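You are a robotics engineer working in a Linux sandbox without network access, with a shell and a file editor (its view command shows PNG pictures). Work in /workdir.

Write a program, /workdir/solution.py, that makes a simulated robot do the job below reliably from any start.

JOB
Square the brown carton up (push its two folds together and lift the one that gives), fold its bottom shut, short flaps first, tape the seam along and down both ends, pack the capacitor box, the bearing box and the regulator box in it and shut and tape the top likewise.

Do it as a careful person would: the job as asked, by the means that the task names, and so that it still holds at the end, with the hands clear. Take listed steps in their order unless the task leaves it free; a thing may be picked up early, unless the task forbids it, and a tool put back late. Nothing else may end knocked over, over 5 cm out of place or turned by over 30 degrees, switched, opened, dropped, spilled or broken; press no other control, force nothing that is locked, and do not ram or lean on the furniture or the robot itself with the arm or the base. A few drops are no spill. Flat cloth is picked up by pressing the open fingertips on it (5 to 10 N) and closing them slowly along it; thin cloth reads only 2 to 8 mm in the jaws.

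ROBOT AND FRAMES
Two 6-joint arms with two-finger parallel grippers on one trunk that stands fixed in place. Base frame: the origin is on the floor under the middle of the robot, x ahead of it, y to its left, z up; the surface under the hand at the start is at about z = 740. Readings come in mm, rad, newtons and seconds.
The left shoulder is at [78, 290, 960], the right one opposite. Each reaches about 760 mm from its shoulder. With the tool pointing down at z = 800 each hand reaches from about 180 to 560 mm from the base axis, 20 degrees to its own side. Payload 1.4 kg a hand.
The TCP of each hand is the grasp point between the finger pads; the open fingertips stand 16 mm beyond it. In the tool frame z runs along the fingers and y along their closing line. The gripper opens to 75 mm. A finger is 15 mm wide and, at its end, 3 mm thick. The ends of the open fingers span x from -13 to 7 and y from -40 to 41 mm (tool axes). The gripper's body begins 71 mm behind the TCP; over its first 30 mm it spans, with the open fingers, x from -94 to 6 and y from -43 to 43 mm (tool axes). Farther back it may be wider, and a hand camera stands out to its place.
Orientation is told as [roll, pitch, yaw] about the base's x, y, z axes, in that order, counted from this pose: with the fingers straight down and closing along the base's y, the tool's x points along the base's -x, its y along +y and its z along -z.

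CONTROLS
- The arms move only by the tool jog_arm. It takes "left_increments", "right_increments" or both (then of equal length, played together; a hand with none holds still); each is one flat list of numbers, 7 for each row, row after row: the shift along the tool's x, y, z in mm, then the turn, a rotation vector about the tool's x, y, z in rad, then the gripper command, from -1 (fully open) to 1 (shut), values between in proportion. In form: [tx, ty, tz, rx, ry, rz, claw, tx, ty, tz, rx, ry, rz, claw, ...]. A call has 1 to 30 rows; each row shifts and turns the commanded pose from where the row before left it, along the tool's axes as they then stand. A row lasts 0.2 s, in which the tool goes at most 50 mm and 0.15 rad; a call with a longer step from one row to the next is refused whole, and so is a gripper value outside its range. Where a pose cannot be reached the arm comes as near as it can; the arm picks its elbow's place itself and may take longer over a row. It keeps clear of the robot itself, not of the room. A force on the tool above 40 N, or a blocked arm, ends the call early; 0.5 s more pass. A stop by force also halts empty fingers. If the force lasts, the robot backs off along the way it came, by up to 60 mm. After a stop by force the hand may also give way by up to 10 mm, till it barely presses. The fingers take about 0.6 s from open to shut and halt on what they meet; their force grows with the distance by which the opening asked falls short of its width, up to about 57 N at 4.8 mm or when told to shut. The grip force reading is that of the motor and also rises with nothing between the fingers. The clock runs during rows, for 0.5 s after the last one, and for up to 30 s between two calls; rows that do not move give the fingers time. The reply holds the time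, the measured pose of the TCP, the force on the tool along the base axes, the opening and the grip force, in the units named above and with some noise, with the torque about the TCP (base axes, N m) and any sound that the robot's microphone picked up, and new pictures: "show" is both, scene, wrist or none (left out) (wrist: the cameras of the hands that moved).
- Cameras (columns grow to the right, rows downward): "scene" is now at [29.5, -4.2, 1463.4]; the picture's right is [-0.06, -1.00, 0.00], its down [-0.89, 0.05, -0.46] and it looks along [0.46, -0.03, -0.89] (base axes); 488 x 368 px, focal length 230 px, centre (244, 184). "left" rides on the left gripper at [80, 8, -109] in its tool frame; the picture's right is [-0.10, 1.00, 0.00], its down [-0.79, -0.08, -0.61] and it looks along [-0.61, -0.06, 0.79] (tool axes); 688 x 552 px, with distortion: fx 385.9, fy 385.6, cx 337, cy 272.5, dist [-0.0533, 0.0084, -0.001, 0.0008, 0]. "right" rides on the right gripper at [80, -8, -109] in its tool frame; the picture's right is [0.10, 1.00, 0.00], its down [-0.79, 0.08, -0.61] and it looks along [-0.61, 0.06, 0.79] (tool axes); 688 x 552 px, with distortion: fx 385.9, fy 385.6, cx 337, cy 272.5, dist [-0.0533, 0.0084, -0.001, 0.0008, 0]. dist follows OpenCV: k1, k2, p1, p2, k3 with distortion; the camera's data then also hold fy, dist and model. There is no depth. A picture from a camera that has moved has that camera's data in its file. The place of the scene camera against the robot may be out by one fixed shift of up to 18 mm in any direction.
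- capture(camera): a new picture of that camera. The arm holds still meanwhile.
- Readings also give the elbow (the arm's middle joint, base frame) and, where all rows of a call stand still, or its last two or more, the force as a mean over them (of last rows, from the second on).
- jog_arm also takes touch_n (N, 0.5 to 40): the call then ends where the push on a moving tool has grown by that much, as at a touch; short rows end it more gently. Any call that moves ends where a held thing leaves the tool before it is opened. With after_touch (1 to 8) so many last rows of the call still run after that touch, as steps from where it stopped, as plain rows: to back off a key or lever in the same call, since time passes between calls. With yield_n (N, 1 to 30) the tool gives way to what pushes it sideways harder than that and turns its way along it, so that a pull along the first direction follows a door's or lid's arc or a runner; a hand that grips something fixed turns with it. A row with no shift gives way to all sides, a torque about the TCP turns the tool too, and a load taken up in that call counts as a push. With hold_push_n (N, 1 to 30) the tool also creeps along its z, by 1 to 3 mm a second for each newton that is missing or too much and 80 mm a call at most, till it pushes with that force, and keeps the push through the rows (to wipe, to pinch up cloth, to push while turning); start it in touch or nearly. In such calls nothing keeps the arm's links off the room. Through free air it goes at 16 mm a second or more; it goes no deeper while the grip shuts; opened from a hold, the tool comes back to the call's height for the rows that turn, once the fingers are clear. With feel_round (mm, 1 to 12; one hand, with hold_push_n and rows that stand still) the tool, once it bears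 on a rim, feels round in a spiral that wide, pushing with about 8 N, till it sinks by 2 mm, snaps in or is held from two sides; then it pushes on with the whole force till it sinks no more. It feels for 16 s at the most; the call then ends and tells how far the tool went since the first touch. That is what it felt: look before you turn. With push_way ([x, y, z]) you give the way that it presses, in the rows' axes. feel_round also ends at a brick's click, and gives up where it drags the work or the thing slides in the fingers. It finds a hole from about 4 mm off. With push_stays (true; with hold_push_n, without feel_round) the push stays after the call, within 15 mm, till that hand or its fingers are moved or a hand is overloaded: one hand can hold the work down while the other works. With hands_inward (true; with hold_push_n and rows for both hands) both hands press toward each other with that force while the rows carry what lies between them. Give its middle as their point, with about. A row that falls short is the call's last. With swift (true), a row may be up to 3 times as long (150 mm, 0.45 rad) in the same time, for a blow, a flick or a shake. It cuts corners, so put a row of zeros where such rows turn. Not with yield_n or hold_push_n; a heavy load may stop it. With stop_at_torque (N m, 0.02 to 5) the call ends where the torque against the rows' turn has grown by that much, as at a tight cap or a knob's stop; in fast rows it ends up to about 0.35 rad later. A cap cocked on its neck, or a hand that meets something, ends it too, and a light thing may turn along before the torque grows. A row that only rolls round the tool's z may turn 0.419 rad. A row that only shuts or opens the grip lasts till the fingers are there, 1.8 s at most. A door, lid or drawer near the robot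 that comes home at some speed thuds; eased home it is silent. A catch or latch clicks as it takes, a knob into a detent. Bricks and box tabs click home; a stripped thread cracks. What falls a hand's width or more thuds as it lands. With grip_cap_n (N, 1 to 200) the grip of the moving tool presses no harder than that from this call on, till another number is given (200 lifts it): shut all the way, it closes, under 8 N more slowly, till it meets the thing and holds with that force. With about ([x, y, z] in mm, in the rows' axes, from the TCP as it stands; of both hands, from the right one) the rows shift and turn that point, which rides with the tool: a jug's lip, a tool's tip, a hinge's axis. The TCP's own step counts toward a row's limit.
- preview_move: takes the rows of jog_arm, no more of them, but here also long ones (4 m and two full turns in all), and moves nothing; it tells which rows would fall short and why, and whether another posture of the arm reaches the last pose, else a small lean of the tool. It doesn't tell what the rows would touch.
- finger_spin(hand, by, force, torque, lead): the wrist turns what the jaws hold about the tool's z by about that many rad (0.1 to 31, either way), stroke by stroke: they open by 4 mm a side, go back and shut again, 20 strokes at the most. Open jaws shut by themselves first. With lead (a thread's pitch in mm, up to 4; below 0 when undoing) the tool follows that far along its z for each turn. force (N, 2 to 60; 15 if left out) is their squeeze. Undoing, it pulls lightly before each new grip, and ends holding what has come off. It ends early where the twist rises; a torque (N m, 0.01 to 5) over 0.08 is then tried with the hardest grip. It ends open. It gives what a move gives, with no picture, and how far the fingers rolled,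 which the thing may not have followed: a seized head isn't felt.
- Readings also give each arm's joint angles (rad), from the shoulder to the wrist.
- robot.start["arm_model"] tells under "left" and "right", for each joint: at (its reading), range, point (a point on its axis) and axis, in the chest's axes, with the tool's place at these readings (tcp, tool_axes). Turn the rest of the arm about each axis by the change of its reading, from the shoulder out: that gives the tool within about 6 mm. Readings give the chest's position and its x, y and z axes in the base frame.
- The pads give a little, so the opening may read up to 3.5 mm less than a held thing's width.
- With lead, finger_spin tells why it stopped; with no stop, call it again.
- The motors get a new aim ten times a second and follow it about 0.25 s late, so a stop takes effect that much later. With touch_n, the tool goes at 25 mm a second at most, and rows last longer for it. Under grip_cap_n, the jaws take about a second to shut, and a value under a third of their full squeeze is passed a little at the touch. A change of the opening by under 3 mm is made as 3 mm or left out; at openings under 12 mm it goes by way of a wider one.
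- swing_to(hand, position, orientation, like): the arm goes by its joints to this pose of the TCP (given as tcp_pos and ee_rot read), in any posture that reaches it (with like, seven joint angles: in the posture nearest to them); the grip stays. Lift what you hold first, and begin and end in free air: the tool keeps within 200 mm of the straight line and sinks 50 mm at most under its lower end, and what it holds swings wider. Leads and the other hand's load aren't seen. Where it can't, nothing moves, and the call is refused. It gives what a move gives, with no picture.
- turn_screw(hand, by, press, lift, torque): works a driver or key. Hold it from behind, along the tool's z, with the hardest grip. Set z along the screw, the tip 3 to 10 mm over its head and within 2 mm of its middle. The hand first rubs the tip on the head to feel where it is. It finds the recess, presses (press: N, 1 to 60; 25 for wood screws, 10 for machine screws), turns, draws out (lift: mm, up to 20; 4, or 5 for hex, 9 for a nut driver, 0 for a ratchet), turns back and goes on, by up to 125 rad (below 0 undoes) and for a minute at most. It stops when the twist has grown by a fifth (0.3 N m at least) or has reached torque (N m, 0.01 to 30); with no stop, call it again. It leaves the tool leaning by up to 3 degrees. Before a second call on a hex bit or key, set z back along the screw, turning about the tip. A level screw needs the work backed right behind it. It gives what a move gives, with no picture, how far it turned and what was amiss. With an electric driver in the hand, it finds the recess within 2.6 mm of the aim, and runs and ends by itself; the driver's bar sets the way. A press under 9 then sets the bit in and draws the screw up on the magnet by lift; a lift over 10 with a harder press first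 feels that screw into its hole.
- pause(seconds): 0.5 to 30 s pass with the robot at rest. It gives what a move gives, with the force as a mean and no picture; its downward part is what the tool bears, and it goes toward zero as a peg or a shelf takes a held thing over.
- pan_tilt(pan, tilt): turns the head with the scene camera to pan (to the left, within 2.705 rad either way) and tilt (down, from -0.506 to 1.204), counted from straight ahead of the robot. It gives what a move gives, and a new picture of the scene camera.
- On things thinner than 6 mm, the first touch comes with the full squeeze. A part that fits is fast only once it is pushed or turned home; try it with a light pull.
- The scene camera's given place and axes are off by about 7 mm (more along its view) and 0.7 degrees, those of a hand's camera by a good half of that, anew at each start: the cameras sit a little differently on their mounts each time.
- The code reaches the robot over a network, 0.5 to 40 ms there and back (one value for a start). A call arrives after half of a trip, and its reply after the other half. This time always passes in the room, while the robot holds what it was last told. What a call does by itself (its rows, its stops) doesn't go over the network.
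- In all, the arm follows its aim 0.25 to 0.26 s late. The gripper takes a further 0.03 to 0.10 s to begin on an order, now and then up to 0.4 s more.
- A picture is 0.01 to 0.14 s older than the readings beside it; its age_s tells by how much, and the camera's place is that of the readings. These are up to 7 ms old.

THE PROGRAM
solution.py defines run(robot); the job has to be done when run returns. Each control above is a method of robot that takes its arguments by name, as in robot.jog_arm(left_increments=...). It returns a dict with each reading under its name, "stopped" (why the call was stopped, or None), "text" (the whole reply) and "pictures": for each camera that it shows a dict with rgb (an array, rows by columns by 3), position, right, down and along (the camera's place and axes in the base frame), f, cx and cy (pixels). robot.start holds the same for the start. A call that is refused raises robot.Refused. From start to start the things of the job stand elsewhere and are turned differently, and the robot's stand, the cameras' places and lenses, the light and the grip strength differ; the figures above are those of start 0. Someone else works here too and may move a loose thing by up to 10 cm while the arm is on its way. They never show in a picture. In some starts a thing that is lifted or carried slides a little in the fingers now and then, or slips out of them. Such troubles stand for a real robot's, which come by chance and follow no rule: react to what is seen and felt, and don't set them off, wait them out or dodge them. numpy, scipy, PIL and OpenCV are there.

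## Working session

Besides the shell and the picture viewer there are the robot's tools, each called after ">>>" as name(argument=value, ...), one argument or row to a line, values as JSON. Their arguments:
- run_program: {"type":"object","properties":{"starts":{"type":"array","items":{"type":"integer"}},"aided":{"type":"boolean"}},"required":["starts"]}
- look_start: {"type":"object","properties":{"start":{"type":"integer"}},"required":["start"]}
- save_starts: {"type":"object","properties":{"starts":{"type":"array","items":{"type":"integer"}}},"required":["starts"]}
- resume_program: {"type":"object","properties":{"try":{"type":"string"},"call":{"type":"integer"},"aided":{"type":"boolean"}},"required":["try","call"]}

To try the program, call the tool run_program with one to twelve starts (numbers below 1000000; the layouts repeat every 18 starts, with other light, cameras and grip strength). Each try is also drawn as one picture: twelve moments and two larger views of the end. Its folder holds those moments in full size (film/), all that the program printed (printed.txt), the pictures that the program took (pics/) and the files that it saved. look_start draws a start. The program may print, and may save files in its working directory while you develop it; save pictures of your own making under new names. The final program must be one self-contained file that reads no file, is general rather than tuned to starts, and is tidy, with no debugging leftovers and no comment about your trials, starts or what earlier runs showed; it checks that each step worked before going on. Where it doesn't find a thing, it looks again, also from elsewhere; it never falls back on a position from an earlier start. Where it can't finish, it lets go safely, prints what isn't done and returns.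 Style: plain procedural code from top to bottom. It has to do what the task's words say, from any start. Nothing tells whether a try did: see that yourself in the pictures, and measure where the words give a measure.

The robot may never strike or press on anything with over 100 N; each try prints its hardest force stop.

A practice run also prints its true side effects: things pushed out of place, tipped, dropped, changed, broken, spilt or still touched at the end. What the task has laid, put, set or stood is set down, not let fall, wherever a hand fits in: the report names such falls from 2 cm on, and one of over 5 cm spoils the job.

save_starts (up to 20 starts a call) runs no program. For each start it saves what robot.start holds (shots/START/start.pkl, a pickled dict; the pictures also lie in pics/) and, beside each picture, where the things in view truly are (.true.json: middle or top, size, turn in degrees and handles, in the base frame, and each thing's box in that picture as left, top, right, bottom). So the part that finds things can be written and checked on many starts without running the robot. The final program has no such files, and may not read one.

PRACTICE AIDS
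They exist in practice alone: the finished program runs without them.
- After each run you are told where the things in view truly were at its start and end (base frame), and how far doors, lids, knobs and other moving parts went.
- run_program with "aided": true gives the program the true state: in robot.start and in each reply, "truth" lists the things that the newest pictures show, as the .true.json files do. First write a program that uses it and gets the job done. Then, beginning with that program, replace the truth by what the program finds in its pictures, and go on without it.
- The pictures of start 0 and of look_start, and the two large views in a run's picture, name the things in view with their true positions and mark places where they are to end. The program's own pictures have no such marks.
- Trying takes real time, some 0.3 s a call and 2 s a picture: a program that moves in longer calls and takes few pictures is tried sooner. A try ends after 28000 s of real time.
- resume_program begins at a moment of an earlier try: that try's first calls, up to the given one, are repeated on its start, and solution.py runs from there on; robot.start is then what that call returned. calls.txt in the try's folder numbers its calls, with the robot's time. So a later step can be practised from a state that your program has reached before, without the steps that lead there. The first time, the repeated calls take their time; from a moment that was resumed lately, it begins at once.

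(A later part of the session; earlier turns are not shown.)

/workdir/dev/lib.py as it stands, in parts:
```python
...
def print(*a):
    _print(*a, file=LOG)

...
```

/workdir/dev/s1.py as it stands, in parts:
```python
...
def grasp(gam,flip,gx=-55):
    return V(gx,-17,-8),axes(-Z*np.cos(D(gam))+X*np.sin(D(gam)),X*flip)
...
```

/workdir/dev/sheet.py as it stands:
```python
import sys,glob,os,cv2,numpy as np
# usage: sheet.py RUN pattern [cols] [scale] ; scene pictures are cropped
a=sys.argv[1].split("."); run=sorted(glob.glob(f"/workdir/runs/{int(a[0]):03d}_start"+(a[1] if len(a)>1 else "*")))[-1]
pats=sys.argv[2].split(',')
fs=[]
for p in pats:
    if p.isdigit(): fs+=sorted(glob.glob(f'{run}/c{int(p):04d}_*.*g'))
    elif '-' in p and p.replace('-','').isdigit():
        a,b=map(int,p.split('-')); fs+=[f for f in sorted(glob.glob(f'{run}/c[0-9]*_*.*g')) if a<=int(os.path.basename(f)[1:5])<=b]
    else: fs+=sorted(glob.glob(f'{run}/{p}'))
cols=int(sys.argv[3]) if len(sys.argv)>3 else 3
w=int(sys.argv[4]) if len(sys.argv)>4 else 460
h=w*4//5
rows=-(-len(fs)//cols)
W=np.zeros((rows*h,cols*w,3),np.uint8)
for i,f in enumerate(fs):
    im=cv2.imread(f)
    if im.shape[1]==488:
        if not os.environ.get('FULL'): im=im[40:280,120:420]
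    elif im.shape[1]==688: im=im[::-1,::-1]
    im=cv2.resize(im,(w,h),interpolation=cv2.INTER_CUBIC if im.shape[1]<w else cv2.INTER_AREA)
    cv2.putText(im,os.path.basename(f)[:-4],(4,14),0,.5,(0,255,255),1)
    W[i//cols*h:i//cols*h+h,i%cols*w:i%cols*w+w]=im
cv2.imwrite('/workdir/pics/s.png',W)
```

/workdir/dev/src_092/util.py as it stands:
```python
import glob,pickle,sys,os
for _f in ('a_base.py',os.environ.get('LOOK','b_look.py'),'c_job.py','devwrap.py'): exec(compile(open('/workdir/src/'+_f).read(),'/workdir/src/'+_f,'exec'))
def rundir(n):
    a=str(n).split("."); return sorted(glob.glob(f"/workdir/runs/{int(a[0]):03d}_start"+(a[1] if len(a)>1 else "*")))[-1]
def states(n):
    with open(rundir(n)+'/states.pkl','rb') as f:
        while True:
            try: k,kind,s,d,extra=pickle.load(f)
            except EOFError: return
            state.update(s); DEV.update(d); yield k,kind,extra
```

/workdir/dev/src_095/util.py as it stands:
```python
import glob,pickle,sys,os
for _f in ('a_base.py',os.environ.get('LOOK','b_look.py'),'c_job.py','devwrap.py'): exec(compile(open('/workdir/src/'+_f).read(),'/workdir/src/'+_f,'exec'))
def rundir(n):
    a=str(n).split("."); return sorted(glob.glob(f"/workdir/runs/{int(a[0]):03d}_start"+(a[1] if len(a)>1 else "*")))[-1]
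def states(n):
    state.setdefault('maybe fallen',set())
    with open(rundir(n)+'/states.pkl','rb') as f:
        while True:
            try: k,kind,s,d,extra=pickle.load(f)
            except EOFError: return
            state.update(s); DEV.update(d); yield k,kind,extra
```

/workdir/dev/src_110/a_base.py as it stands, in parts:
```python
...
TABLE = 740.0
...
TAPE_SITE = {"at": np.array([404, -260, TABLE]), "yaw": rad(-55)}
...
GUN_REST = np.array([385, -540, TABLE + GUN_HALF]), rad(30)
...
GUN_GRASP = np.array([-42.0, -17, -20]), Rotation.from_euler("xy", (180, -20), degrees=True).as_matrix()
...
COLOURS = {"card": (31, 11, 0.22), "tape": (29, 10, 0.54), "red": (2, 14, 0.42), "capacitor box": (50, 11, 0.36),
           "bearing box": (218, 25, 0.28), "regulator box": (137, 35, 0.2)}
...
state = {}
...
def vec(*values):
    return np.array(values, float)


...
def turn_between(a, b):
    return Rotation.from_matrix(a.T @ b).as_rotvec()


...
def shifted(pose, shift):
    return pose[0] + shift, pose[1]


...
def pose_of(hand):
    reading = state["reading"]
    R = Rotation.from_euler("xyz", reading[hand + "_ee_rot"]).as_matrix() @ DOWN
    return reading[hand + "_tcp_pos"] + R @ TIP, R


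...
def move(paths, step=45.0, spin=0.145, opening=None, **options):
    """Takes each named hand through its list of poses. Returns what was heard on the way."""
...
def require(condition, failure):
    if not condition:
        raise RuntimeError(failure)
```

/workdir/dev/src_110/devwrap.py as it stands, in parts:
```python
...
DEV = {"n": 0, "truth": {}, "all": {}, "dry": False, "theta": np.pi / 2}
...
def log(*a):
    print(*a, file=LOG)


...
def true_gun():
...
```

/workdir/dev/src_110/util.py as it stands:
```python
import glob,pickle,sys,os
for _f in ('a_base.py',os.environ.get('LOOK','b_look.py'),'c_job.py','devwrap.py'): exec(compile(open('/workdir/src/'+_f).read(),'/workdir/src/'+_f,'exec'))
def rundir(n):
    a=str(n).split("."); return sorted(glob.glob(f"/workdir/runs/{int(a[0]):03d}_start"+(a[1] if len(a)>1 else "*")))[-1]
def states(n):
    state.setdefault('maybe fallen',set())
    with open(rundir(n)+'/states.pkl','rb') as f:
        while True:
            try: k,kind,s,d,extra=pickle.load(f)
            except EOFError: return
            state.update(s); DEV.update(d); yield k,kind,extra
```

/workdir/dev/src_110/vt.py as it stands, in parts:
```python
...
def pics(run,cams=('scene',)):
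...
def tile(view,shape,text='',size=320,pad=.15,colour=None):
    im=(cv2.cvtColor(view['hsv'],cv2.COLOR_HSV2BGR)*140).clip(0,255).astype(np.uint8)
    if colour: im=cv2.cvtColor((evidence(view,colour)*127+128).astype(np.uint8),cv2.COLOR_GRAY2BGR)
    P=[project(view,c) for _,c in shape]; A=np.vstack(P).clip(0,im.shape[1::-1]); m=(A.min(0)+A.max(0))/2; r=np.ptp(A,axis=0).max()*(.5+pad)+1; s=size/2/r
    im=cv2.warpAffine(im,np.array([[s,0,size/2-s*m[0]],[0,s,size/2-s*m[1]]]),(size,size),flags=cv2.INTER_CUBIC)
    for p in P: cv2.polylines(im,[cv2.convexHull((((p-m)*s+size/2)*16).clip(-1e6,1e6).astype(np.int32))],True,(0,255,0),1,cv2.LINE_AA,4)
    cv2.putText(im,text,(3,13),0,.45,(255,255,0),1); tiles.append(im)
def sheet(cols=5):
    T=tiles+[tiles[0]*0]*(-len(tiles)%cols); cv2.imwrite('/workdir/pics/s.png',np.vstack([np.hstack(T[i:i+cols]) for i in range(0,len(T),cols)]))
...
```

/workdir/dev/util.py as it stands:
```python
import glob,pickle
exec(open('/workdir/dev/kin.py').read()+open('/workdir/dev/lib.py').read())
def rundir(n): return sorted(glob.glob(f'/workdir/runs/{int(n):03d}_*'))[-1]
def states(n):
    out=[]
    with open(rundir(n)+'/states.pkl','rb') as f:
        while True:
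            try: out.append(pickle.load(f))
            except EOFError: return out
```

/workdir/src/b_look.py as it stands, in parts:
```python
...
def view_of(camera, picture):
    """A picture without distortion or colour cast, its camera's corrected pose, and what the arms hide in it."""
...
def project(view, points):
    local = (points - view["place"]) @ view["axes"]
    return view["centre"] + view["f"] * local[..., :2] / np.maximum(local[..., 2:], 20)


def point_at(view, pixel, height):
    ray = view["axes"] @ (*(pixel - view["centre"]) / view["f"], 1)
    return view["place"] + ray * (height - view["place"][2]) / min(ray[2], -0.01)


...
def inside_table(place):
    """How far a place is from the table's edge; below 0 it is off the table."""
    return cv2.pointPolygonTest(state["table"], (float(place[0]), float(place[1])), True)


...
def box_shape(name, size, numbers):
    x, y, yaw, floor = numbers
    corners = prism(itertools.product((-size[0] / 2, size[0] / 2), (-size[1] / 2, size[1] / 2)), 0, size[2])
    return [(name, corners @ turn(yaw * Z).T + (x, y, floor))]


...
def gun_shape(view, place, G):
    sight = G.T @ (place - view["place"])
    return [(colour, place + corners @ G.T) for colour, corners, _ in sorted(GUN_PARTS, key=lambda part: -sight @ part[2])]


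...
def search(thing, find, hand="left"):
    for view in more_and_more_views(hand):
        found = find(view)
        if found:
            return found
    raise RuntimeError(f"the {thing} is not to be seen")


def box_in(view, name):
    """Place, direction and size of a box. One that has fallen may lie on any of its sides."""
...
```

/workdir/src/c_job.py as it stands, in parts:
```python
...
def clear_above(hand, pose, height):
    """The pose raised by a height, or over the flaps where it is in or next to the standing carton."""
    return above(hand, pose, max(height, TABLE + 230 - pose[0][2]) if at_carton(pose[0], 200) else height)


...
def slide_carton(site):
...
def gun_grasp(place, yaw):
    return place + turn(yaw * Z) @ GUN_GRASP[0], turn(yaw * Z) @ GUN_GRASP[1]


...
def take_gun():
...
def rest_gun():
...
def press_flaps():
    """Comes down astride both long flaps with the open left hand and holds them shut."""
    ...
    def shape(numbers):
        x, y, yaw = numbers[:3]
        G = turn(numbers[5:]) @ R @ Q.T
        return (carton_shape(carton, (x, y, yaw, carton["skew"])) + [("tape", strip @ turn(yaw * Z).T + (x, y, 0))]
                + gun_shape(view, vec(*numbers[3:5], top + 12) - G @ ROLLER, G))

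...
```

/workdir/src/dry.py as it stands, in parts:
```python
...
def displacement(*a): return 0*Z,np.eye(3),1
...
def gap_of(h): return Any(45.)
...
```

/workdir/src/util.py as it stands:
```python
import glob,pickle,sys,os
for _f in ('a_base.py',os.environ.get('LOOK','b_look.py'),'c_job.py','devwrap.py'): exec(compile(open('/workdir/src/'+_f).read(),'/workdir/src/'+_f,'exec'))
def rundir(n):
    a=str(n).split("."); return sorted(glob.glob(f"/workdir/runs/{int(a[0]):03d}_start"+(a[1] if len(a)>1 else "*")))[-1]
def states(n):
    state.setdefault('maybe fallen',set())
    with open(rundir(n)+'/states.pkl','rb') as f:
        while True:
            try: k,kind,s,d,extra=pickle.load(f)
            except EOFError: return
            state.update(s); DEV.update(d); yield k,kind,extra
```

```bash
cd /workdir; FULL=1 python3 dev/sheet.py 114.97 38,41,51,53,55,65 3 440; cp pics/s.png pics/a.png; python3 dev/sheet.py 114.104 262,271,274,285,297,312,326,335,337 3 440; cd src; cat > /tmp/b1.py <<'E'
exec(open('/workdir/src/util.py').read())
for k,kind,extra in states('114.97'):
    if k in (52,53,55,66,80): print(k,{n:(b[0].round(),round(b[1],2),b[2]) for n,b in state['boxes'].items()},pose_of('left')[0].round())
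print(state['table'].reshape(-1,2).tolist())
E
python3 /tmp/b1.py
```

```text
52 {'capacitor box': (array([272., 284., 740.]), np.float64(0.02), (75, 36, 36)), 'regulator box': (array([356., 352., 740.]), np.float64(0.05), (70, 50, 45)), 'bearing box': (array([204., -50., 740.]), np.float64(1.83), (50, 40, 28))} [201. -53. 813.]
53 {'capacitor box': (array([272., 284., 740.]), np.float64(0.02), (75, 36, 36)), 'regulator box': (array([356., 352., 740.]), np.float64(0.05), (70, 50, 45)), 'bearing box': (array([204., -50., 740.]), np.float64(1.83), (50, 40, 28))} [201. -53. 813.]
55 {'capacitor box': (array([272., 284., 740.]), np.float64(0.02), (75, 36, 36)), 'regulator box': (array([356., 352., 740.]), np.float64(0.05), (70, 50, 45)), 'bearing box': (array([204., -50., 740.]), np.float64(1.83), (50, 40, 28))} [200. -52. 895.]
66 {'capacitor box': (array([273., 284., 740.]), np.float64(0.02), (75, 36, 36)), 'regulator box': (array([356., 352., 740.]), np.float64(0.05), (70, 50, 45)), 'bearing box': (array([204., -50., 740.]), np.float64(1.83), (50, 40, 28))} [203. -53. 812.]
80 {'capacitor box': (array([272., 283., 740.]), np.float64(0.02), (75, 36, 36)), 'regulator box': (array([356., 352., 740.]), np.float64(0.03), (70, 50, 45)), 'bearing box': (array([204., -50., 740.]), np.float64(1.84), (50, 40, 28))} [202. -49. 815.]
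[[710.0, 400.0], [220.0, 400.0], [200.0, 390.0], [180.0, -530.0], [180.0, -570.0], [220.0, -750.0], [230.0, -780.0], [430.0, -900.0], [710.0, -900.0]]
```

View /workdir/pics/a.png

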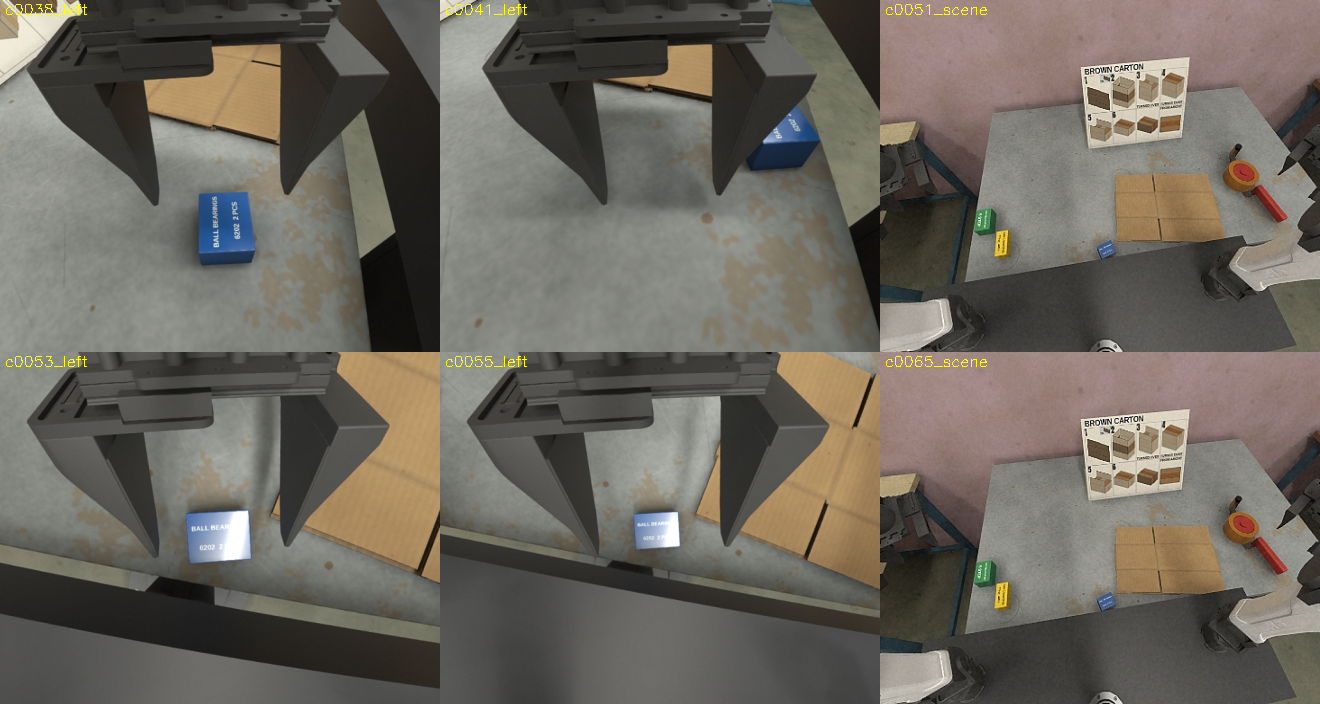

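View /workdir/pics/s.png

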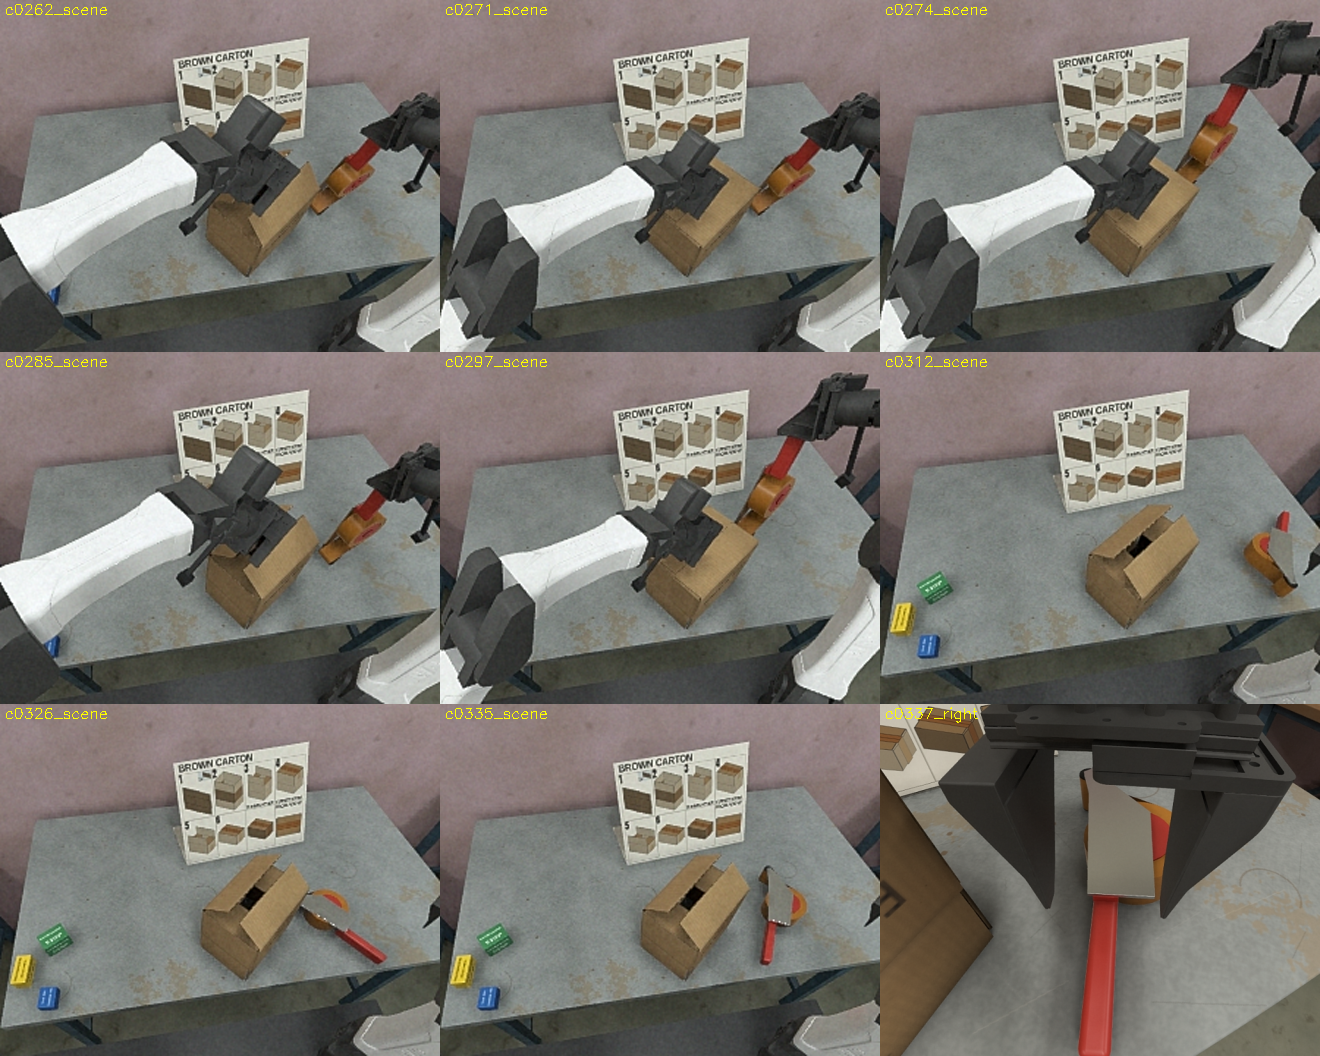

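```bash
cd /workdir/src; grep -h "sighted 0" ../runs/1{07,14}_start*/log.txt | awk '{print $3}' | sort -n | tr '\n' ' '; cat > /tmp/v12.py <<'E'
exec(open('/workdir/src/vt.py').read())
note=lambda *a:None
for k,c,p in pics('114.104',('scene',)):
    if k in (274,297):
        v=view_of(c,p); tip,R=pose_of('right'); G=R@state['gun in hand'][1].T
        sh=gun_shape(v,tip-G@GUN_GRASP[0],G); s,t,share=displacement(v,sh,tip); print(k,s.round(),np.degrees(turn_between(np.eye(3),t)).round(),share,state['white']['scene'])
        sh2=[(co,tip+s+(x-tip)@t.T) for co,x in sh]
        tile(v,sh,'guess'); tile(v,sh2,'fit'); tile(v,sh2,'red',colour='red'); tile(v,sh2,'tape',colour='tape')
for k,c,p in pics('114.97',('left',)):
    if k in (53,55):
        v=view_of(c,p); b=state['boxes']['bearing box']; sh=box_shape('bearing box',b[2],(*b[0][:2],b[1],TABLE))
        tile(v,sh,str(k),pad=.6); tile(v,sh,str(k),colour='bearing box',pad=.6)
        m=cv2.GaussianBlur(v['rgb'][...,2]-.5*v['rgb'][...,0],(0,0),15); r,c0=np.unravel_index(m.argmax(),m.shape)
        print(v['hsv'][r,c0-50:c0+50:8].round(2).tolist(), inside_table(point_at(v,vec(c0,r),754)))
sheet(4)
E
python3 /tmp/v12.py
```

```text
0.3 0.3 0.33 0.35 0.39 0.4 0.44 0.48 0.49 0.49 0.51 0.51 0.52 0.52 0.52 0.52 0.53 0.53 0.54 0.54 0.55 0.55 0.56 0.56 0.58 0.58 0.58 0.59 0.59 0.59 0.6 0.61 0.62 0.63 0.63 0.63 0.63 0.63 274 [-20.   2. -26.] [ 6.  7. 10.] 0.2423448751528804 [134.  140.3 137. ]
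297 [-21.   4. -21.] [ 5.  8. 11.] 0.22124855976292063 [134.  140.3 137. ]
[[53.560001373291016, 0.009999999776482582, 0.75], [30.799999237060547, 0.05000000074505806, 0.6600000262260437], [226.9199981689453, 0.18000000715255737, 1.4800000190734863], [260.3800048828125, 0.03999999910593033, 1.590000033378601], [268.04998779296875, 0.03999999910593033, 1.590000033378601], [266.0899963378906, 0.03999999910593033, 1.590000033378601], [232.8300018310547, 0.07000000029802322, 1.590000033378601], [228.99000549316406, 0.1599999964237213, 1.440000057220459], [226.97999572753906, 0.20000000298023224, 1.340000033378601], [225.47000122070312, 0.23999999463558197, 1.2699999809265137], [223.0800018310547, 0.28999999165534973, 1.2200000286102295], [222.02000427246094, 0.3400000035762787, 1.159999966621399], [221.9600067138672, 0.38999998569488525, 1.1100000143051147]] 17.93356806572432
[[31.440000534057617, 0.05000000074505806, 0.7799999713897705], [40.40999984741211, 0.019999999552965164, 0.7599999904632568], [15.130000114440918, 0.029999999329447746, 0.699999988079071], [266.4200134277344, 0.03999999910593033, 1.590000033378601], [265.1499938964844, 0.03999999910593033, 1.590000033378601], [228.4499969482422, 0.14000000059604645, 1.5499999523162842], [226.55999755859375, 0.20000000298023224, 1.409999966621399], [225.7100067138672, 0.23000000417232513, 1.3200000524520874], [223.4199981689453, 0.2800000011920929, 1.2400000095367432], [221.74000549316406, 0.33000001311302185, 1.1799999475479126], [222.22000122070312, 0.3700000047683716, 1.1100000143051147], [220.52000427246094, 0.4000000059604645, 0.9700000286102295], [34.220001220703125, 0.05999999865889549, 0.6100000143051147]] 19.795786378369087
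```

View /workdir/pics/s.png

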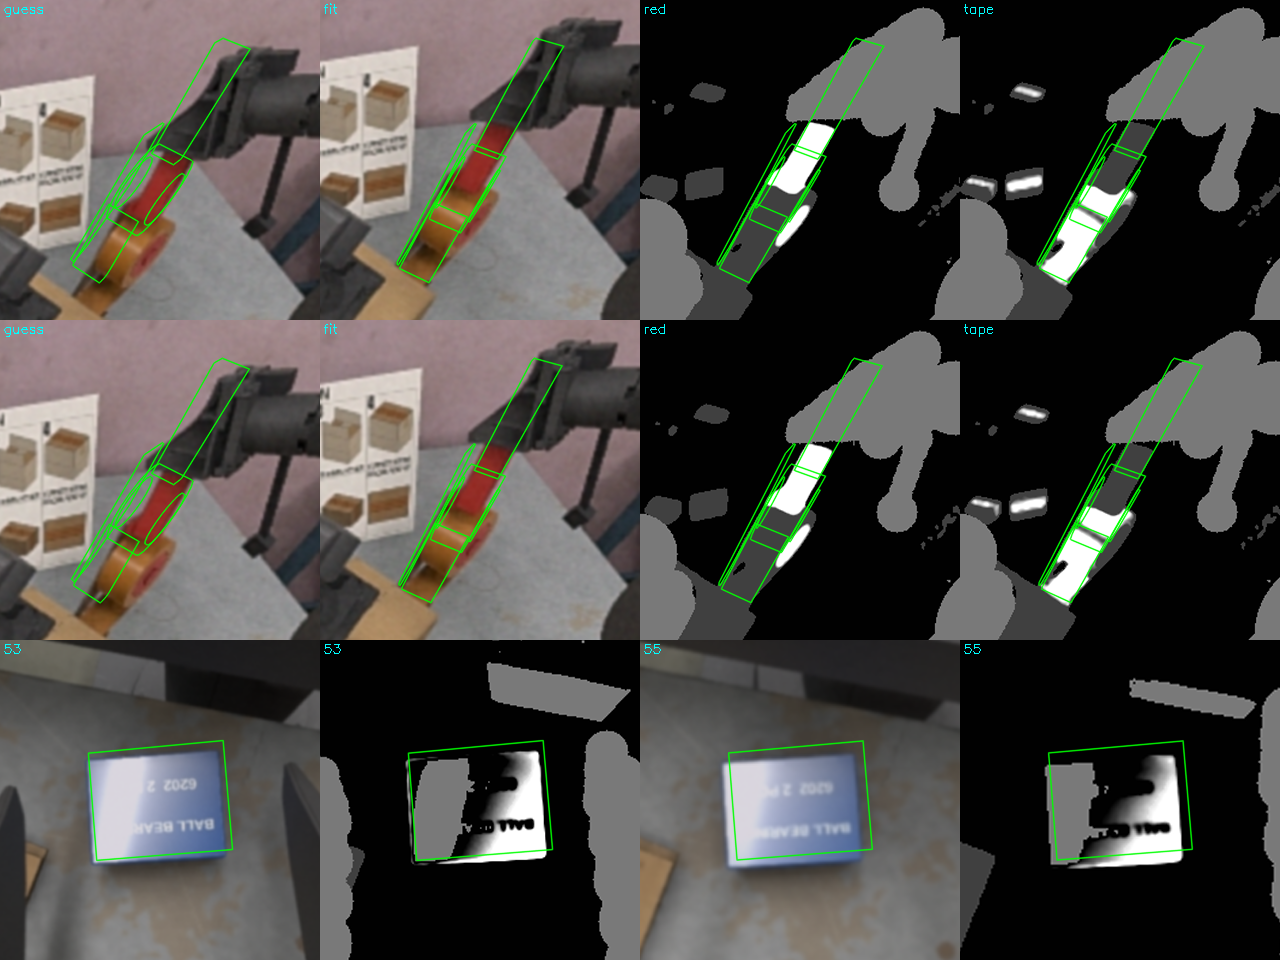

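```bash
cd /workdir/src; grep -n "def true_gun" -A12 devwrap.py; grep -n "gun held" -B2 -A6 devwrap.py | head -40; sed -n '/^def slide_carton/,/^def carton_near/p;/^def carrying_gun/,/^def take_gun/p' c_job.py
```

```text
87:def true_gun():
88-    t = DEV["truth"].get("red tape gun")
89-    if not t or DEV["dry"]:
90-        return None
91-    p, R = pose_of("right"); G = R @ GUN_GRASP[1].T
92-    a, b = unit(G @ vec(93.5, 17, 0)), unit(vec(*t["centre"]) - t["handles"][0])
93-    return vec(*t["centre"]), turn(np.cross(a, b)) @ G
94-
95-
96-def wrap(name, after):
97-    f = globals()[name]
98-    def g(*a, **k):
99-        r = f(*a, **k)
158-    if a and a[0] == "held" and T:
159-        more = [(T[a[1]]["centre"] - DEV["was"]).round()]
160:    if a and a[0] == "gun held" and T:
161-        g = true_gun(); more = [(g[1].T @ (pose_of("right")[0] - g[0]) - GUN_GRASP[0]).round()]
162-    log(" ", DEV["n"], *[round(x, 2) if isinstance(x, float) else x for x in a], *more)
163-
164-
165-def run(robot):
166-    begin(robot)
def slide_carton(site):
    look_at_carton()
    at, yaw = state["carton"]["at"], state["carton"]["yaw"]
    lead_carton([(at + way * (site["at"] - at) + (rim_height() - TABLE - 35) * Z, yaw + way * (site["yaw"] - yaw))
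                 for way in np.linspace(0, 1, 5)], 20)
    look_at_carton()
    require(carton_near(site, 25), "the carton did not come along")


def carton_near(site, limit):
def carrying_gun(pose, force=0 * Z):
    """The aim that holds the gun at the hand's pose and presses its roller with a force."""
    G = pose[1] @ state["gun in hand"][1].T
    origin = pose[0] - G @ state["gun in hand"][0]
    moment = np.cross(G @ (ROLLER - GUN_BALANCE), force) / 1000
    return loaded("right", pose, GUN_WEIGHT * Z + force, origin + G @ GUN_BALANCE, moment)


def gun_aim(roller, along, lean, force=0 * Z):
    """The aim for the gun upright on its roller, with its handle leaning against the carton's direction."""
    down = blend(-Z, along, lean)
    G = axes(np.cross(down, blend(along, Z, lean)), down)
    tip, R = state["gun in hand"]
    return carrying_gun((roller + G @ (tip - ROLLER), G @ R), force)


def gun_waiting(height=45):
    return gun_aim(vec(450, -485, TABLE + height), turn(rad(-70) * Z) @ X, 0)


def gun_spheres(pose):
    spheres = np.array([(33 + 30 * np.cos(angle), 7.5 + 30 * np.sin(angle), 0, 30) for angle in np.arange(8) * np.pi / 4]
                       + [(x, y, z, 13) for x, y in ((141, -50), (125, -24)) for z in (-17, 17)])
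    return np.c_[pose[0] + (spheres[:, :3] - GUN_GRASP[0]) @ GUN_GRASP[1] @ pose[1].T, spheres[:, 3]]


def gun_rising(pose):
    """Aims that turn the gun from lying to upright, no higher than it takes to clear table and carton."""
    carton, aims = state["carton"], []
    bulk = LENGTH + 10, WIDTH + 10, rim_height() - TABLE + FLAP * np.cos(rad(min(carton["flaps"].values())))
    start, end = (solve_arm("right", aim)[0] for aim in (carrying_gun(shifted(pose, 50 * Z)), gun_waiting()))
    for q in np.linspace(start, end, 11)[1:-1]:
        aim = arm_chain("right", q)[-1]
        for lift in range(0, 260, 10):
            spheres = gun_spheres(shifted(aim, (lift - 40) * Z))
            if (spheres[:, 2] - spheres[:, 3]).min() > TABLE + 25 and clearance(spheres, carton["at"], carton["yaw"], bulk) > 30:
                break
        aims.append(shifted(aim, lift * Z))
    return [carrying_gun(shifted(pose, 50 * Z))] + aims + [gun_waiting()]


def take_gun():
```

```bash
cd /workdir/src; cat > /tmp/v13.py <<'E'
exec(open('/workdir/src/vt.py').read())
note=lambda *a:None
import re
run=sys.argv[1]
ks=[int(l.split()[0]) for l in open(rundir(run)+'/log.txt') if re.search(r'sighted 0|not seen in the hand',l)]
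for k,c,p in pics(run,('scene',)):
    if k in ks:
        v=view_of(c,p); tip,R=pose_of('right'); G=R@state['gun in hand'][1].T
        s,t,share=displacement(v,gun_shape(v,tip-G@GUN_GRASP[0],G),tip)
        g=true_gun(); tr=(g[1].T@(tip-g[0])-GUN_GRASP[0]).round() if g else None
        out=[]
        for d in (0,35,70):
            s2,t2,sh=displacement(v,gun_shape(v,tip-G@(GUN_GRASP[0]-d*X),G),tip); out.append((round(sh,2),int(-d-((t2@G).T@s2)[0])))
        print('%.2f'%share,run,k,'fit',(-(t@G).T@s).round(),'true',tr,out)
E
ls -d ../runs/1{01,07,14}_start* | sed 's/.*runs\///; s/_start/./' | xargs -P 8 -n 1 python3 /tmp/v13.py | sort | head -24; cat > /tmp/b2.py <<'E'
exec(open('/workdir/src/util.py').read())
a,b=map(int,sys.argv[2].split('-'))
for k,kind,extra in states(sys.argv[1]):
    if a<=k<=b and kind=='jog_arm':
        g=true_gun()
        if g: print(k,(g[1].T@(pose_of('right')[0]-g[0])-GUN_GRASP[0]).round(),gap_of('right'),pose_of('right')[0].round(),np.round(state['reading']['right_ft_torque'],2))
E
python3 /tmp/b2.py 114.104 257-276
```

```text
0.22 114.104 297 fit [-25.  12. -12.] true [-78.   1. -16.] [(0.22, -25), (0.35, -48), (0.54, -81)]
0.24 114.104 274 fit [-29.   8. -12.] true [-79.   1. -15.] [(0.24, -28), (0.35, -50), (0.52, -79)]
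0.30 107.92 478 fit [ 0. -2.  1.] true [ 15.  -0. -13.] [(0.3, 0), (0.26, -18), (0.24, -48)]
0.30 114.110 503 fit [ 0. -2.  2.] true [ 13.   1. -12.] [(0.3, 0), (0.26, -20), (0.19, -56)]
0.33 107.92 187 fit [-2. -1.  2.] true [ 12.  -0. -12.] [(0.33, -2), (0.32, -17), (0.3, -48)]
0.35 114.110 192 fit [ 0. -4.  4.] true [ 13.   0. -11.] [(0.35, 0), (0.32, -19), (0.25, -54)]
0.39 107.93 509 fit [-4. -2. -7.] true [  1.   1. -10.] [(0.39, -3), (0.39, -17), (0.33, -45)]
0.40 114.111 574 fit [-11.   4.  -4.] true [ -5.   1. -10.] [(0.4, -10), (0.41, -22), (0.38, -51)]
0.44 107.98 189 fit [  2.  -3. -10.] true [  8.  -1. -13.] [(0.44, 2), (0.45, -16), (0.38, -45)]
0.47 101.83 920 fit [-10.   5.  -1.] true [-2.  3. -7.] [(0.47, -9), (0.49, -24), (0.46, -54)]
0.47 101.88 479 fit [-5. -4. -6.] true [  6.   0. -11.] [(0.47, -5), (0.48, -14), (0.41, -52)]
0.48 101.83 811 fit [-12.   3.  -6.] true [ -4.   3. -13.] [(0.48, -12), (0.5, -22), (0.46, -53)]
0.48 114.106 525 fit [-0. -2. -0.] true [  7.   1. -11.] [(0.48, 0), (0.48, -11), (0.41, -52)]
0.49 101.85 533 fit [-10.   2.   2.] true [-6.  0. -5.] [(0.49, -10), (0.51, -22), (0.48, -51)]
0.49 101.90 514 fit [ 8. -3. -7.] true [ 15.   4. -16.] [(0.49, 7), (0.49, -12), (0.44, -42)]
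0.49 107.93 215 fit [ 0. -1. -8.] true [ 4. -1. -9.] [(0.49, 0), (0.5, -11), (0.44, -44)]
0.49 114.102 563 fit [ 1. -1. -2.] true [ 6.  2. -9.] [(0.49, 1), (0.5, -14), (0.46, -43)]
0.50 101.88 187 fit [-4. -1. -6.] true [  7.   1. -10.] [(0.5, -3), (0.53, -12), (0.49, -45)]
0.50 101.90 223 fit [ 7. -4. -7.] true [ 16.   2. -17.] [(0.5, 7), (0.51, -11), (0.44, -46)]
0.51 114.108 535 fit [ 4. -6. -6.] true [ 16.   4. -15.] [(0.51, 3), (0.49, -15), (0.46, -45)]
0.51 114.96 512 fit [-6.  5. -2.] true [-0.  1. -8.] [(0.51, -6), (0.52, -21), (0.47, -50)]
0.52 107.94 215 fit [-6.  1. -4.] true [-8. -1. -3.] [(0.52, -5), (0.55, -17), (0.52, -43)]
0.52 107.94 538 fit [-5. -1. -3.] true [-9.  1. -2.] [(0.52, -5), (0.54, -21), (0.49, -50)]
0.52 107.99 500 fit [-5.  3. -1.] true [ 2.  3. -3.] [(0.52, -4), (0.52, -19), (0.47, -49)]
257 [ 1. -3.  6.] 60.4 [ 357. -576.  755.] [0. 0. 0.]
258 [ 1. -5.  4.] 22.0 [ 357. -576.  753.] [-0.2  0.1 -0. ]
259 [ 0. -4.  1.] 22.0 [ 458. -538. 1164.] [-0.  -0.  -0.1]
260 [-78.   4. -15.] 20.5 [ 488. -498. 1013.] [0.6 0.4 0. ]
261 [-77.   4. -15.] 20.5 [ 488. -500. 1013.] [0.7 0.3 0. ]
264 [-77.   4. -15.] 20.5 [ 489. -500. 1013.] [0.7 0.2 0. ]
265 [-77.   4. -15.] 20.5 [ 489. -500. 1013.] [0.6 0.5 0. ]
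266 [-77.   4. -15.] 20.5 [ 489. -500. 1013.] [ 0.7  0.6 -0.1]
267 [-77.   4. -15.] 20.5 [ 489. -500. 1013.] [0.6 0.6 0. ]
268 [-77.   4. -15.] 20.5 [ 489. -500. 1013.] [0.6 0.5 0. ]
269 [-77.   4. -15.] 20.5 [ 489. -500. 1013.] [ 0.7  0.3 -0. ]
270 [-77.   5. -15.] 20.5 [ 489. -500. 1013.] [0.6 0.3 0. ]
273 [-79.   1. -15.] 20.5 [ 546. -424. 1114.] [ 0.  -0.1  0. ]
275 [-78.   2. -16.] 20.5 [ 543. -422. 1179.] [ 0.1 -0.1 -0.1]
276 [-79.   2. -17.] 20.5 [ 480. -507. 1174.] [ 0.1 -0.1 -0.1]
```

```bash
cd /workdir/src; ./sub c_job.py <<'E'
        move({"left": [clear_above("left", grasp[0], 150)]})
===>
        move({"left": [clear_above("left", shifted(grasp[0], shift * Y), 150) for shift in (0, 60)]})
=====
    shift, twist, share = displacement(view, gun_shape(view, tip - G @ GUN_GRASP[0], G), tip)
    require(share > 0.25, "the tape gun is not seen in the hand")
    G = twist @ G
    state["gun in hand"] = GUN_GRASP[0] - G.T @ shift, G.T @ R
    note("sighted", share)
===>
    seated, slid = (displacement(view, gun_shape(view, tip + G @ (slide * X - GUN_GRASP[0]), G), tip) for slide in (0, 70))
    shift, twist, share = slid if slid[2] > seated[2] + 0.04 else seated
    G = twist @ G
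    state["gun in hand"] = GUN_GRASP[0] - G.T @ shift, G.T @ R
    note("sighted", share)
    require(share > 0.18 and not gun_has_slid(), "the tape gun does not sit in the hand as it was taken")


def gun_has_slid():
    return "gun in hand" in state and (GUN_GRASP[0] - state["gun in hand"][0]) @ X > 40
=====
(spheres[:, :3] - GUN_GRASP[0]) @ GUN_GRASP[1]
===>
(spheres[:, :3] - state["gun in hand"][0]) @ GUN_GRASP[1]
=====
        pose = gun_grasp(*GUN_REST)
        state["gun in hand"] = GUN_GRASP
===>
        pose = gun_grasp(*GUN_REST)
        state["gun in hand"] = state["gun in hand"][0], GUN_GRASP[1]
=====
        slide_carton(TAPE_SITE)
    take_gun()
    press_flaps()
===>
        slide_carton(TAPE_SITE)
    if gun_has_slid():
        rest_gun()
    take_gun()
    press_flaps()
E
./sub b_look.py <<'E'
    middle, spread, least = COLOURS[colour]
===>
    middle, spread, least = COLOURS[colour]
    if colour in GLOSSY:
        saturation = saturation * np.maximum(value, 1) ** 2
E
./sub a_base.py <<'E'
LIGHT_IN_CARTON =
===>
GLOSSY = "bearing box", "regulator box"
LIGHT_IN_CARTON =
=====
itertools.product((0.12, 0.02), sorted
===>
itertools.product((0.12, 0.02, -0.1), sorted
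E
grep -n "leaned_into_reach\|above(" c_job.py b_look.py | grep -n "try\|except"; grep -n "except" *.py | grep -v devwrap; ls /tmp/v*.py; cat > /tmp/v14.py <<'E'
exec(open('/workdir/src/vt.py').read())
note=lambda *a:None
run=sys.argv[1]; n=0
for k,c,p in pics(run,('scene','left')):
    if 'table' not in state or c not in state['white'] or k>90: continue
    v=view_of(c,p)
    for name in ('bearing box','regulator box'):
        t=DEV['truth'].get(name)
        if not t: continue
        px=project(v,vec(*t['centre']))
        if (px<30).any() or (px>np.array(v['hidden'].shape[::-1])-30).any() or v['hidden'][int(px[1]),int(px[0])]: continue
        res=[]
        for G_ in ((),('bearing box','regulator box')):
            GLOSSY=G_; v['evidence'].clear(); b=box_in(v,name); res.append(None if b is None else (b[0]-t['centre'])[:2].round())
        n+=1
        if (res[0] is None)!=(res[1] is None) or res[0] is not None and abs(res[0]-res[1]).max()>2: print(run,k,c,name,res)
E
ls -d ../runs/1{07,14}_start* | sed 's/.*runs\///; s/_start/./' | xargs -P 8 -n 1 python3 /tmp/v14.py
```

```text
a_base.py:206:    except state["robot"].Refused as refusal:
c_job.py:987:        except RuntimeError as trouble:  # noted
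d_run.py:11:    except RuntimeError as trouble:
d_run.py:20:        except RuntimeError as trouble:
util.py:10:            except EOFError: return
/tmp/v1.py
/tmp/v10.py
/tmp/v11.py
/tmp/v12.py
/tmp/v13.py
/tmp/v2.py
/tmp/v3.py
/tmp/v4.py
/tmp/v5.py
/tmp/v6.py
/tmp/v7.py
/tmp/v8.py
/tmp/v9.py
  v regulator box 16 f386 [-8. 12.  2.] (70, 50, 45)
  v regulator box 16 f386 [-8. 13.  2.] (70, 50, 45)
  v regulator box 19 f386 [ 46.   9. -17.] (70, 50, 45)
  v regulator box 19 f386 [ 45.  10. -18.] (70, 50, 45)
107.92 46 scene regulator box [array([-1.,  6.]), array([2., 7.])]
  v bearing box 36 f386 [  2. -15.  -1.] (50, 40, 28)
  v bearing box 36 f386 [  2. -16.  -1.] (50, 40, 28)
  v bearing box 39 f386 [ -1. -14.  -1.] (50, 40, 28)
  v bearing box 39 f386 [ -1. -14.  -1.] (50, 40, 28)
  v bearing box 19 unseen
  v bearing box 19 unseen
  v bearing box 46 f375 [ 1. -4. 10.] (50, 40, 28)
  v bearing box 47 f375 [-0. -5. 10.] (50, 40, 28)
  v bearing box 63 f375 [ 0. -5. 10.] (50, 40, 28)
107.96 64 scene bearing box [array([-1., -5.]), array([ 2., -3.])]
  v bearing box 66 f375 [-1. -5.  9.] (50, 40, 28)
107.96 66 scene bearing box [array([-1., -5.]), array([ 2., -4.])]
  v bearing box 74 f375 [ 1. -4.  9.] (50, 40, 28)
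  v bearing box 75 f375 [-1. -5. 10.] (50, 40, 28)
  v bearing box 77 f375 [-0. -5.  9.] (50, 40, 28)
  v regulator box 16 f386 [ -8. -27. -50.] (70, 50, 45)
  v regulator box 16 f386 [ -9. -26. -50.] (70, 50, 45)
  v bearing box 19 unseen
  v bearing box 19 unseen
  v bearing box 26 f386 [  5. -15.   2.] (50, 40, 28)
  v bearing box 26 f386 [  5. -15.   2.] (50, 40, 28)
107.98 66 scene bearing box [array([ 5., -4.]), array([ 8., -1.])]
  v regulator box 18 f386 [ -4.   4. -25.] (70, 50, 45)
107.99 18 left regulator box [array([-4.,  4.]), array([ 5., -0.])]
  v regulator box 35 unseen
  v regulator box 35 unseen
107.99 65 scene bearing box [array([ 1., -1.]), array([4., 0.])]
  v bearing box 20 unseen
  v bearing box 20 unseen
  v regulator box 17 unseen
  v regulator box 17 unseen
  v bearing box 27 f386 [  5. -33.   4.] (50, 40, 28)
  v bearing box 27 f386 [  5. -33.   4.] (50, 40, 28)
  v bearing box 17 f386 [ 13. -15.  -5.] (50, 40, 28)
  v bearing box 17 f386 [ 13. -15.  -5.] (50, 40, 28)
  v bearing box 20 f386 [ 11. -18.  -6.] (50, 40, 28)
  v bearing box 20 f386 [ 11. -18.  -6.] (50, 40, 28)
  v regulator box 17 unseen
  v regulator box 17 unseen
  v regulator box 20 f386 [ 52.   6. -58.] (70, 50, 45)
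  v regulator box 20 f386 [ 53.   4. -58.] (70, 50, 45)
114.97 27 left bearing box [array([ -5., -10.]), array([ 2., -5.])]
  v bearing box 38 f386 [20.  6. -2.] (50, 40, 28)
  v bearing box 38 f386 [20.  6. -2.] (50, 40, 28)
  v bearing box 41 f386 [ 1. -9. 87.] (50, 40, 28)
  v bearing box 41 f386 [ -0. -11.  88.] (50, 40, 28)
  v bearing box 53 unseen
114.97 53 left bearing box [None, array([-1., -4.])]
  v bearing box 55 unseen
114.97 55 left bearing box [None, array([ 1., -4.])]
  v bearing box 67 unseen
114.97 67 left bearing box [None, array([-1., -3.])]
  v bearing box 69 unseen
114.97 69 left bearing box [None, array([ 2., -4.])]
  v bearing box 81 unseen
114.97 81 left bearing box [None, array([-2., -5.])]
  v bearing box 83 unseen
114.97 83 left bearing box [None, array([-0., -5.])]
  v regulator box 17 f386 [-18. -37. -55.] (70, 50, 45)
  v regulator box 17 f386 [-17. -40. -55.] (70, 50, 45)
114.109 17 left regulator box [array([-18., -37.]), array([-17., -40.])]
  v bearing box 20 unseen
  v bearing box 20 unseen
  v regulator box 20 f386 [ -7. -32. -16.] (70, 50, 45)
  v regulator box 20 f386 [ -7. -32. -15.] (70, 50, 45)
  v bearing box 20 unseen
  v bearing box 20 unseen
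114.96 48 scene bearing box [array([ 1., -4.]), array([ 4., -2.])]
  v bearing box 64 f375 [-0. -4. 11.] (50, 40, 28)
114.96 65 scene bearing box [array([ 0., -5.]), array([ 4., -3.])]
```

```bash
cd /workdir/src; ./sub c_job.py <<'E'
    seated, slid = (displacement
...
    state["gun in hand"] = GUN_GRASP[0] - G.T @ shift, G.T @ R
===>
    seated, slid = ((grasp, *displacement(view, gun_shape(view, tip - G @ grasp, G), tip))
                    for grasp in (GUN_GRASP[0], GUN_GRASP[0] - 70 * X))
    grasp, shift, twist, share = slid if slid[3] > seated[3] + 0.04 else seated
    G = twist @ G
    state["gun in hand"] = grasp - G.T @ shift, G.T @ R
E
sed -n '/^def sight_gun/,/^def sight_roller/p' c_job.py; cat /tmp/drop.py; sed -n '/^def run/,$p' devwrap.py
cat > /tmp/slid.py <<'E'
_go=gun_offset
def gun_offset():
    import sys
    o=_go()
    if sys._getframe(1).f_code.co_name=='take_gun' and not DEV.get('slid'):
        DEV['slid']=1; o=o-72*state['gun'][1][:,0]
    return o
E
EXTRA=/tmp/slid.py NODRY=1 ./mk 1 114_start104 253 114_start97 51
```

```text
def sight_gun():
    """Measures how the gun sits in the fingers."""
    view, (tip, R) = look("scene"), pose_of("right")
    G = R @ state["gun in hand"][1].T
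    seated, slid = ((grasp, *displacement(view, gun_shape(view, tip - G @ grasp, G), tip))
                    for grasp in (GUN_GRASP[0], GUN_GRASP[0] - 70 * X))
    grasp, shift, twist, share = slid if slid[3] > seated[3] + 0.04 else seated
    G = twist @ G
    state["gun in hand"] = grasp - G.T @ shift, G.T @ R
    note("sighted", share)
    require(share > 0.18 and not gun_has_slid(), "the tape gun does not sit in the hand as it was taken")


def gun_has_slid():
    return "gun in hand" in state and (GUN_GRASP[0] - state["gun in hand"][0]) @ X > 40


def sight_roller():
def gun_truth():
    t=DEV['all']['red tape gun']; return [t['centre'],t['yaw'],t['tilt'],'' if 'red tape gun' in DEV['truth'] else 'old']
for _n in ('tip_gun','shift_gun','roll_gun_over'):
    wrap(_n,lambda r,*a,_n=_n: log('   ',DEV['n'],_n,*gun_truth()))
def drops():
    rng=np.random.default_rng(int(abs(DEV['all']['red tape gun']['centre'][0])))
    state['carton'].update(at=WORK_PLACE)
    try:
      for i in range(N_DROPS):
        attempt(bring_gun,GUN_REST)
        global gun_rising
        full=gun_rising; k=rng.integers(5,13)
        gun_rising=lambda pose: full(pose)[:k]
        take_gun(); gun_rising=full
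        grip('right',75); ask('pause',seconds=1); del state['gun in hand']; let_go()
        log(DEV['n'],'dropped at',k,*gun_truth())
      attempt(return_gun)
    except RuntimeError as e: raise ValueError(e)
STEPS=[STEPS[0],('drops',drops)]; N_DROPS=4
def run(robot):
    begin(robot)
    take_truth(robot.start)
    first = 0
    if RESUME:
        found = []
        for folder, call in RESUME:
            with open(f"/workdir/runs/{folder}/states.pkl", "rb") as f:
                while True:
                    n, kind, s, d, extra = pickle.load(f)
                    if n > call:
                        found.append(best)
                        break
                    if kind == "step":
                        base, name = s, extra
                    best = (abs(s["reading"]["time"] - robot.start["time"]), dict(base, **s), d, name)
        _, s, d, extra = min(found, key=lambda x: x[0])
        state.update(s); DEV.update(d, dry=DEV["dry"])
        first = [st[0] for st in STEPS].index(extra)
    t0 = time.time()
    try:
        for i in range(first, min(len(STEPS), first + COUNT) + 1):
            name = STEPS[i][0] if i < len(STEPS) else "end"
            DEV["step"] = name
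            if not DEV["dry"]:
                dump("step", name)
            note("==", name, "t=%.0f real=%.0f" % (state["reading"]["time"], time.time() - t0))
            if i < min(len(STEPS), first + COUNT):
                attempt(*STEPS[i][1:])
    except Exception:
        log(" < ".join(f"{f.name}:{f.lineno}" for f in traceback.extract_tb(sys.exc_info()[2])[:0:-1]), repr(sys.exc_info()[1]))
        note("failed")
```

>>> resume_program(
  try="114_start104",
  call=253,
  aided=true,
)

```text
start 104: the program ran to its end; ended at 494 s after 72 calls; force stops 0; side effects: none; picture: runs/115_start104/film.png
truly, at the start (base frame, mm): brown carton middle [417.0, -188.0, 742.0], turned -61.0 degrees; capacitor box middle [414.0, 105.0, 758.0], turned -90.0 degrees; brown carton inside top [378.0, -210.0, 818.0], turned -61.0 degrees; bearing box middle [513.0, 166.0, 754.0], turned 126.0 degrees; regulator box middle [618.0, -21.0, 762.0], turned -139.0 degrees; brown carton left bottom flap middle [325.0, -199.0, 748.0], turned to 0.0 degrees (shut 90.0, open 0.0); brown carton front bottom flap middle [339.0, -231.0, 742.0], turned to 0.0 degrees (shut 90.0, open 0.0); brown carton left wall middle [400.0, -158.0, 748.0], turned to 2.0 degrees (shut 90.0, open 0.0); brown carton back bottom flap middle [412.0, -362.0, 751.0], turned to 0.0 degrees (shut 90.0, open 0.0); brown carton back wall middle [489.0, -319.0, 751.0], turned to 178.0 degrees (shut 90.0, open 0.0); brown carton left top flap middle [474.0, -116.0, 748.0], turned to 0.0 degrees (shut 90.0, open 0.0); brown carton front top flap middle [495.0, -145.0, 742.0], turned to 0.0 degrees (shut 90.0, open 0.0); brown carton back top flap middle [567.0, -276.0, 751.0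], turned to 0.0 degrees (shut 90.0, open 0.0)
truly, at the end (base frame, mm): brown carton middle [316.0, -184.0, 866.0], turned -69.0 degrees; capacitor box middle [389.0, 352.0, 758.0], turned -5.0 degrees; brown carton inside top [388.0, -157.0, 911.0], turned -69.0 degrees; bearing box middle [309.0, 284.0, 754.0], turned 176.0 degrees; regulator box middle [468.0, 277.0, 762.0], turned -60.0 degrees; red tape gun middle [444.0, -481.0, 789.0], turned 111.0 degrees; brown carton right bottom flap middle [417.0, -229.0, 908.0], turned to 97.9 degrees (shut 90.0, open 0.0); brown carton front bottom flap middle [344.0, -174.0, 940.0], turned to 52.9 degrees (shut 90.0, open 0.0); brown carton back bottom flap middle [433.0, -146.0, 940.0], turned to 53.0 degrees (shut 90.0, open 0.0); brown carton back wall middle [462.0, -135.0, 866.0], turned to 92.6 degrees (shut 90.0, open 0.0); carton leaflet middle [813.0, -321.0, 873.0], turned -84.0 degrees; brown carton front top flap middle [317.0, -184.0, 778.0], turned to 1.0 degrees (shut 90.0, open 0.0); brown carton back top flap middle [461.0, -136.0, 778.0], turned to 0.7 degrees (shut 90.0, open 0.0)
truly, parts that move: brown carton left bottom flap turns from 90 (shut) to 0 (open) degrees: 0 at the start, 0 to 172 on the way, 95.3 at the end; brown carton front bottom flap turns from 90 (shut) to 0 (open) degrees: 0 at the start, -8.7 to 90.4 on the way, 52.9 at the end; brown carton left wall turns from 90 (shut) to 0 (open) degrees: 2 at the start, 2 to 135 on the way, 87.4 at the end; brown carton back bottom flap turns from 90 (shut) to 0 (open) degrees: 0 at the start, -4.7 to 90.5 on the way, 53 at the end; brown carton back wall turns from 90 (shut) to 0 (open) degrees: 178 at the start, 45 to 178 on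 the way, 92.6 at the end; brown carton left top flap turns from 90 (shut) to 0 (open) degrees: 0 at the start, 0 to 3.7 on the way, 1 at the end; brown carton front top flap turns from 90 (shut) to 0 (open) degrees: 0 at the start, -4.2 to 8.5 on the way, 1 at the end; brown carton back top flap turns from 90 (shut) to 0 (open) degrees: 0 at the start, -1 to 2.5 on the way, 0.7 at the end
```

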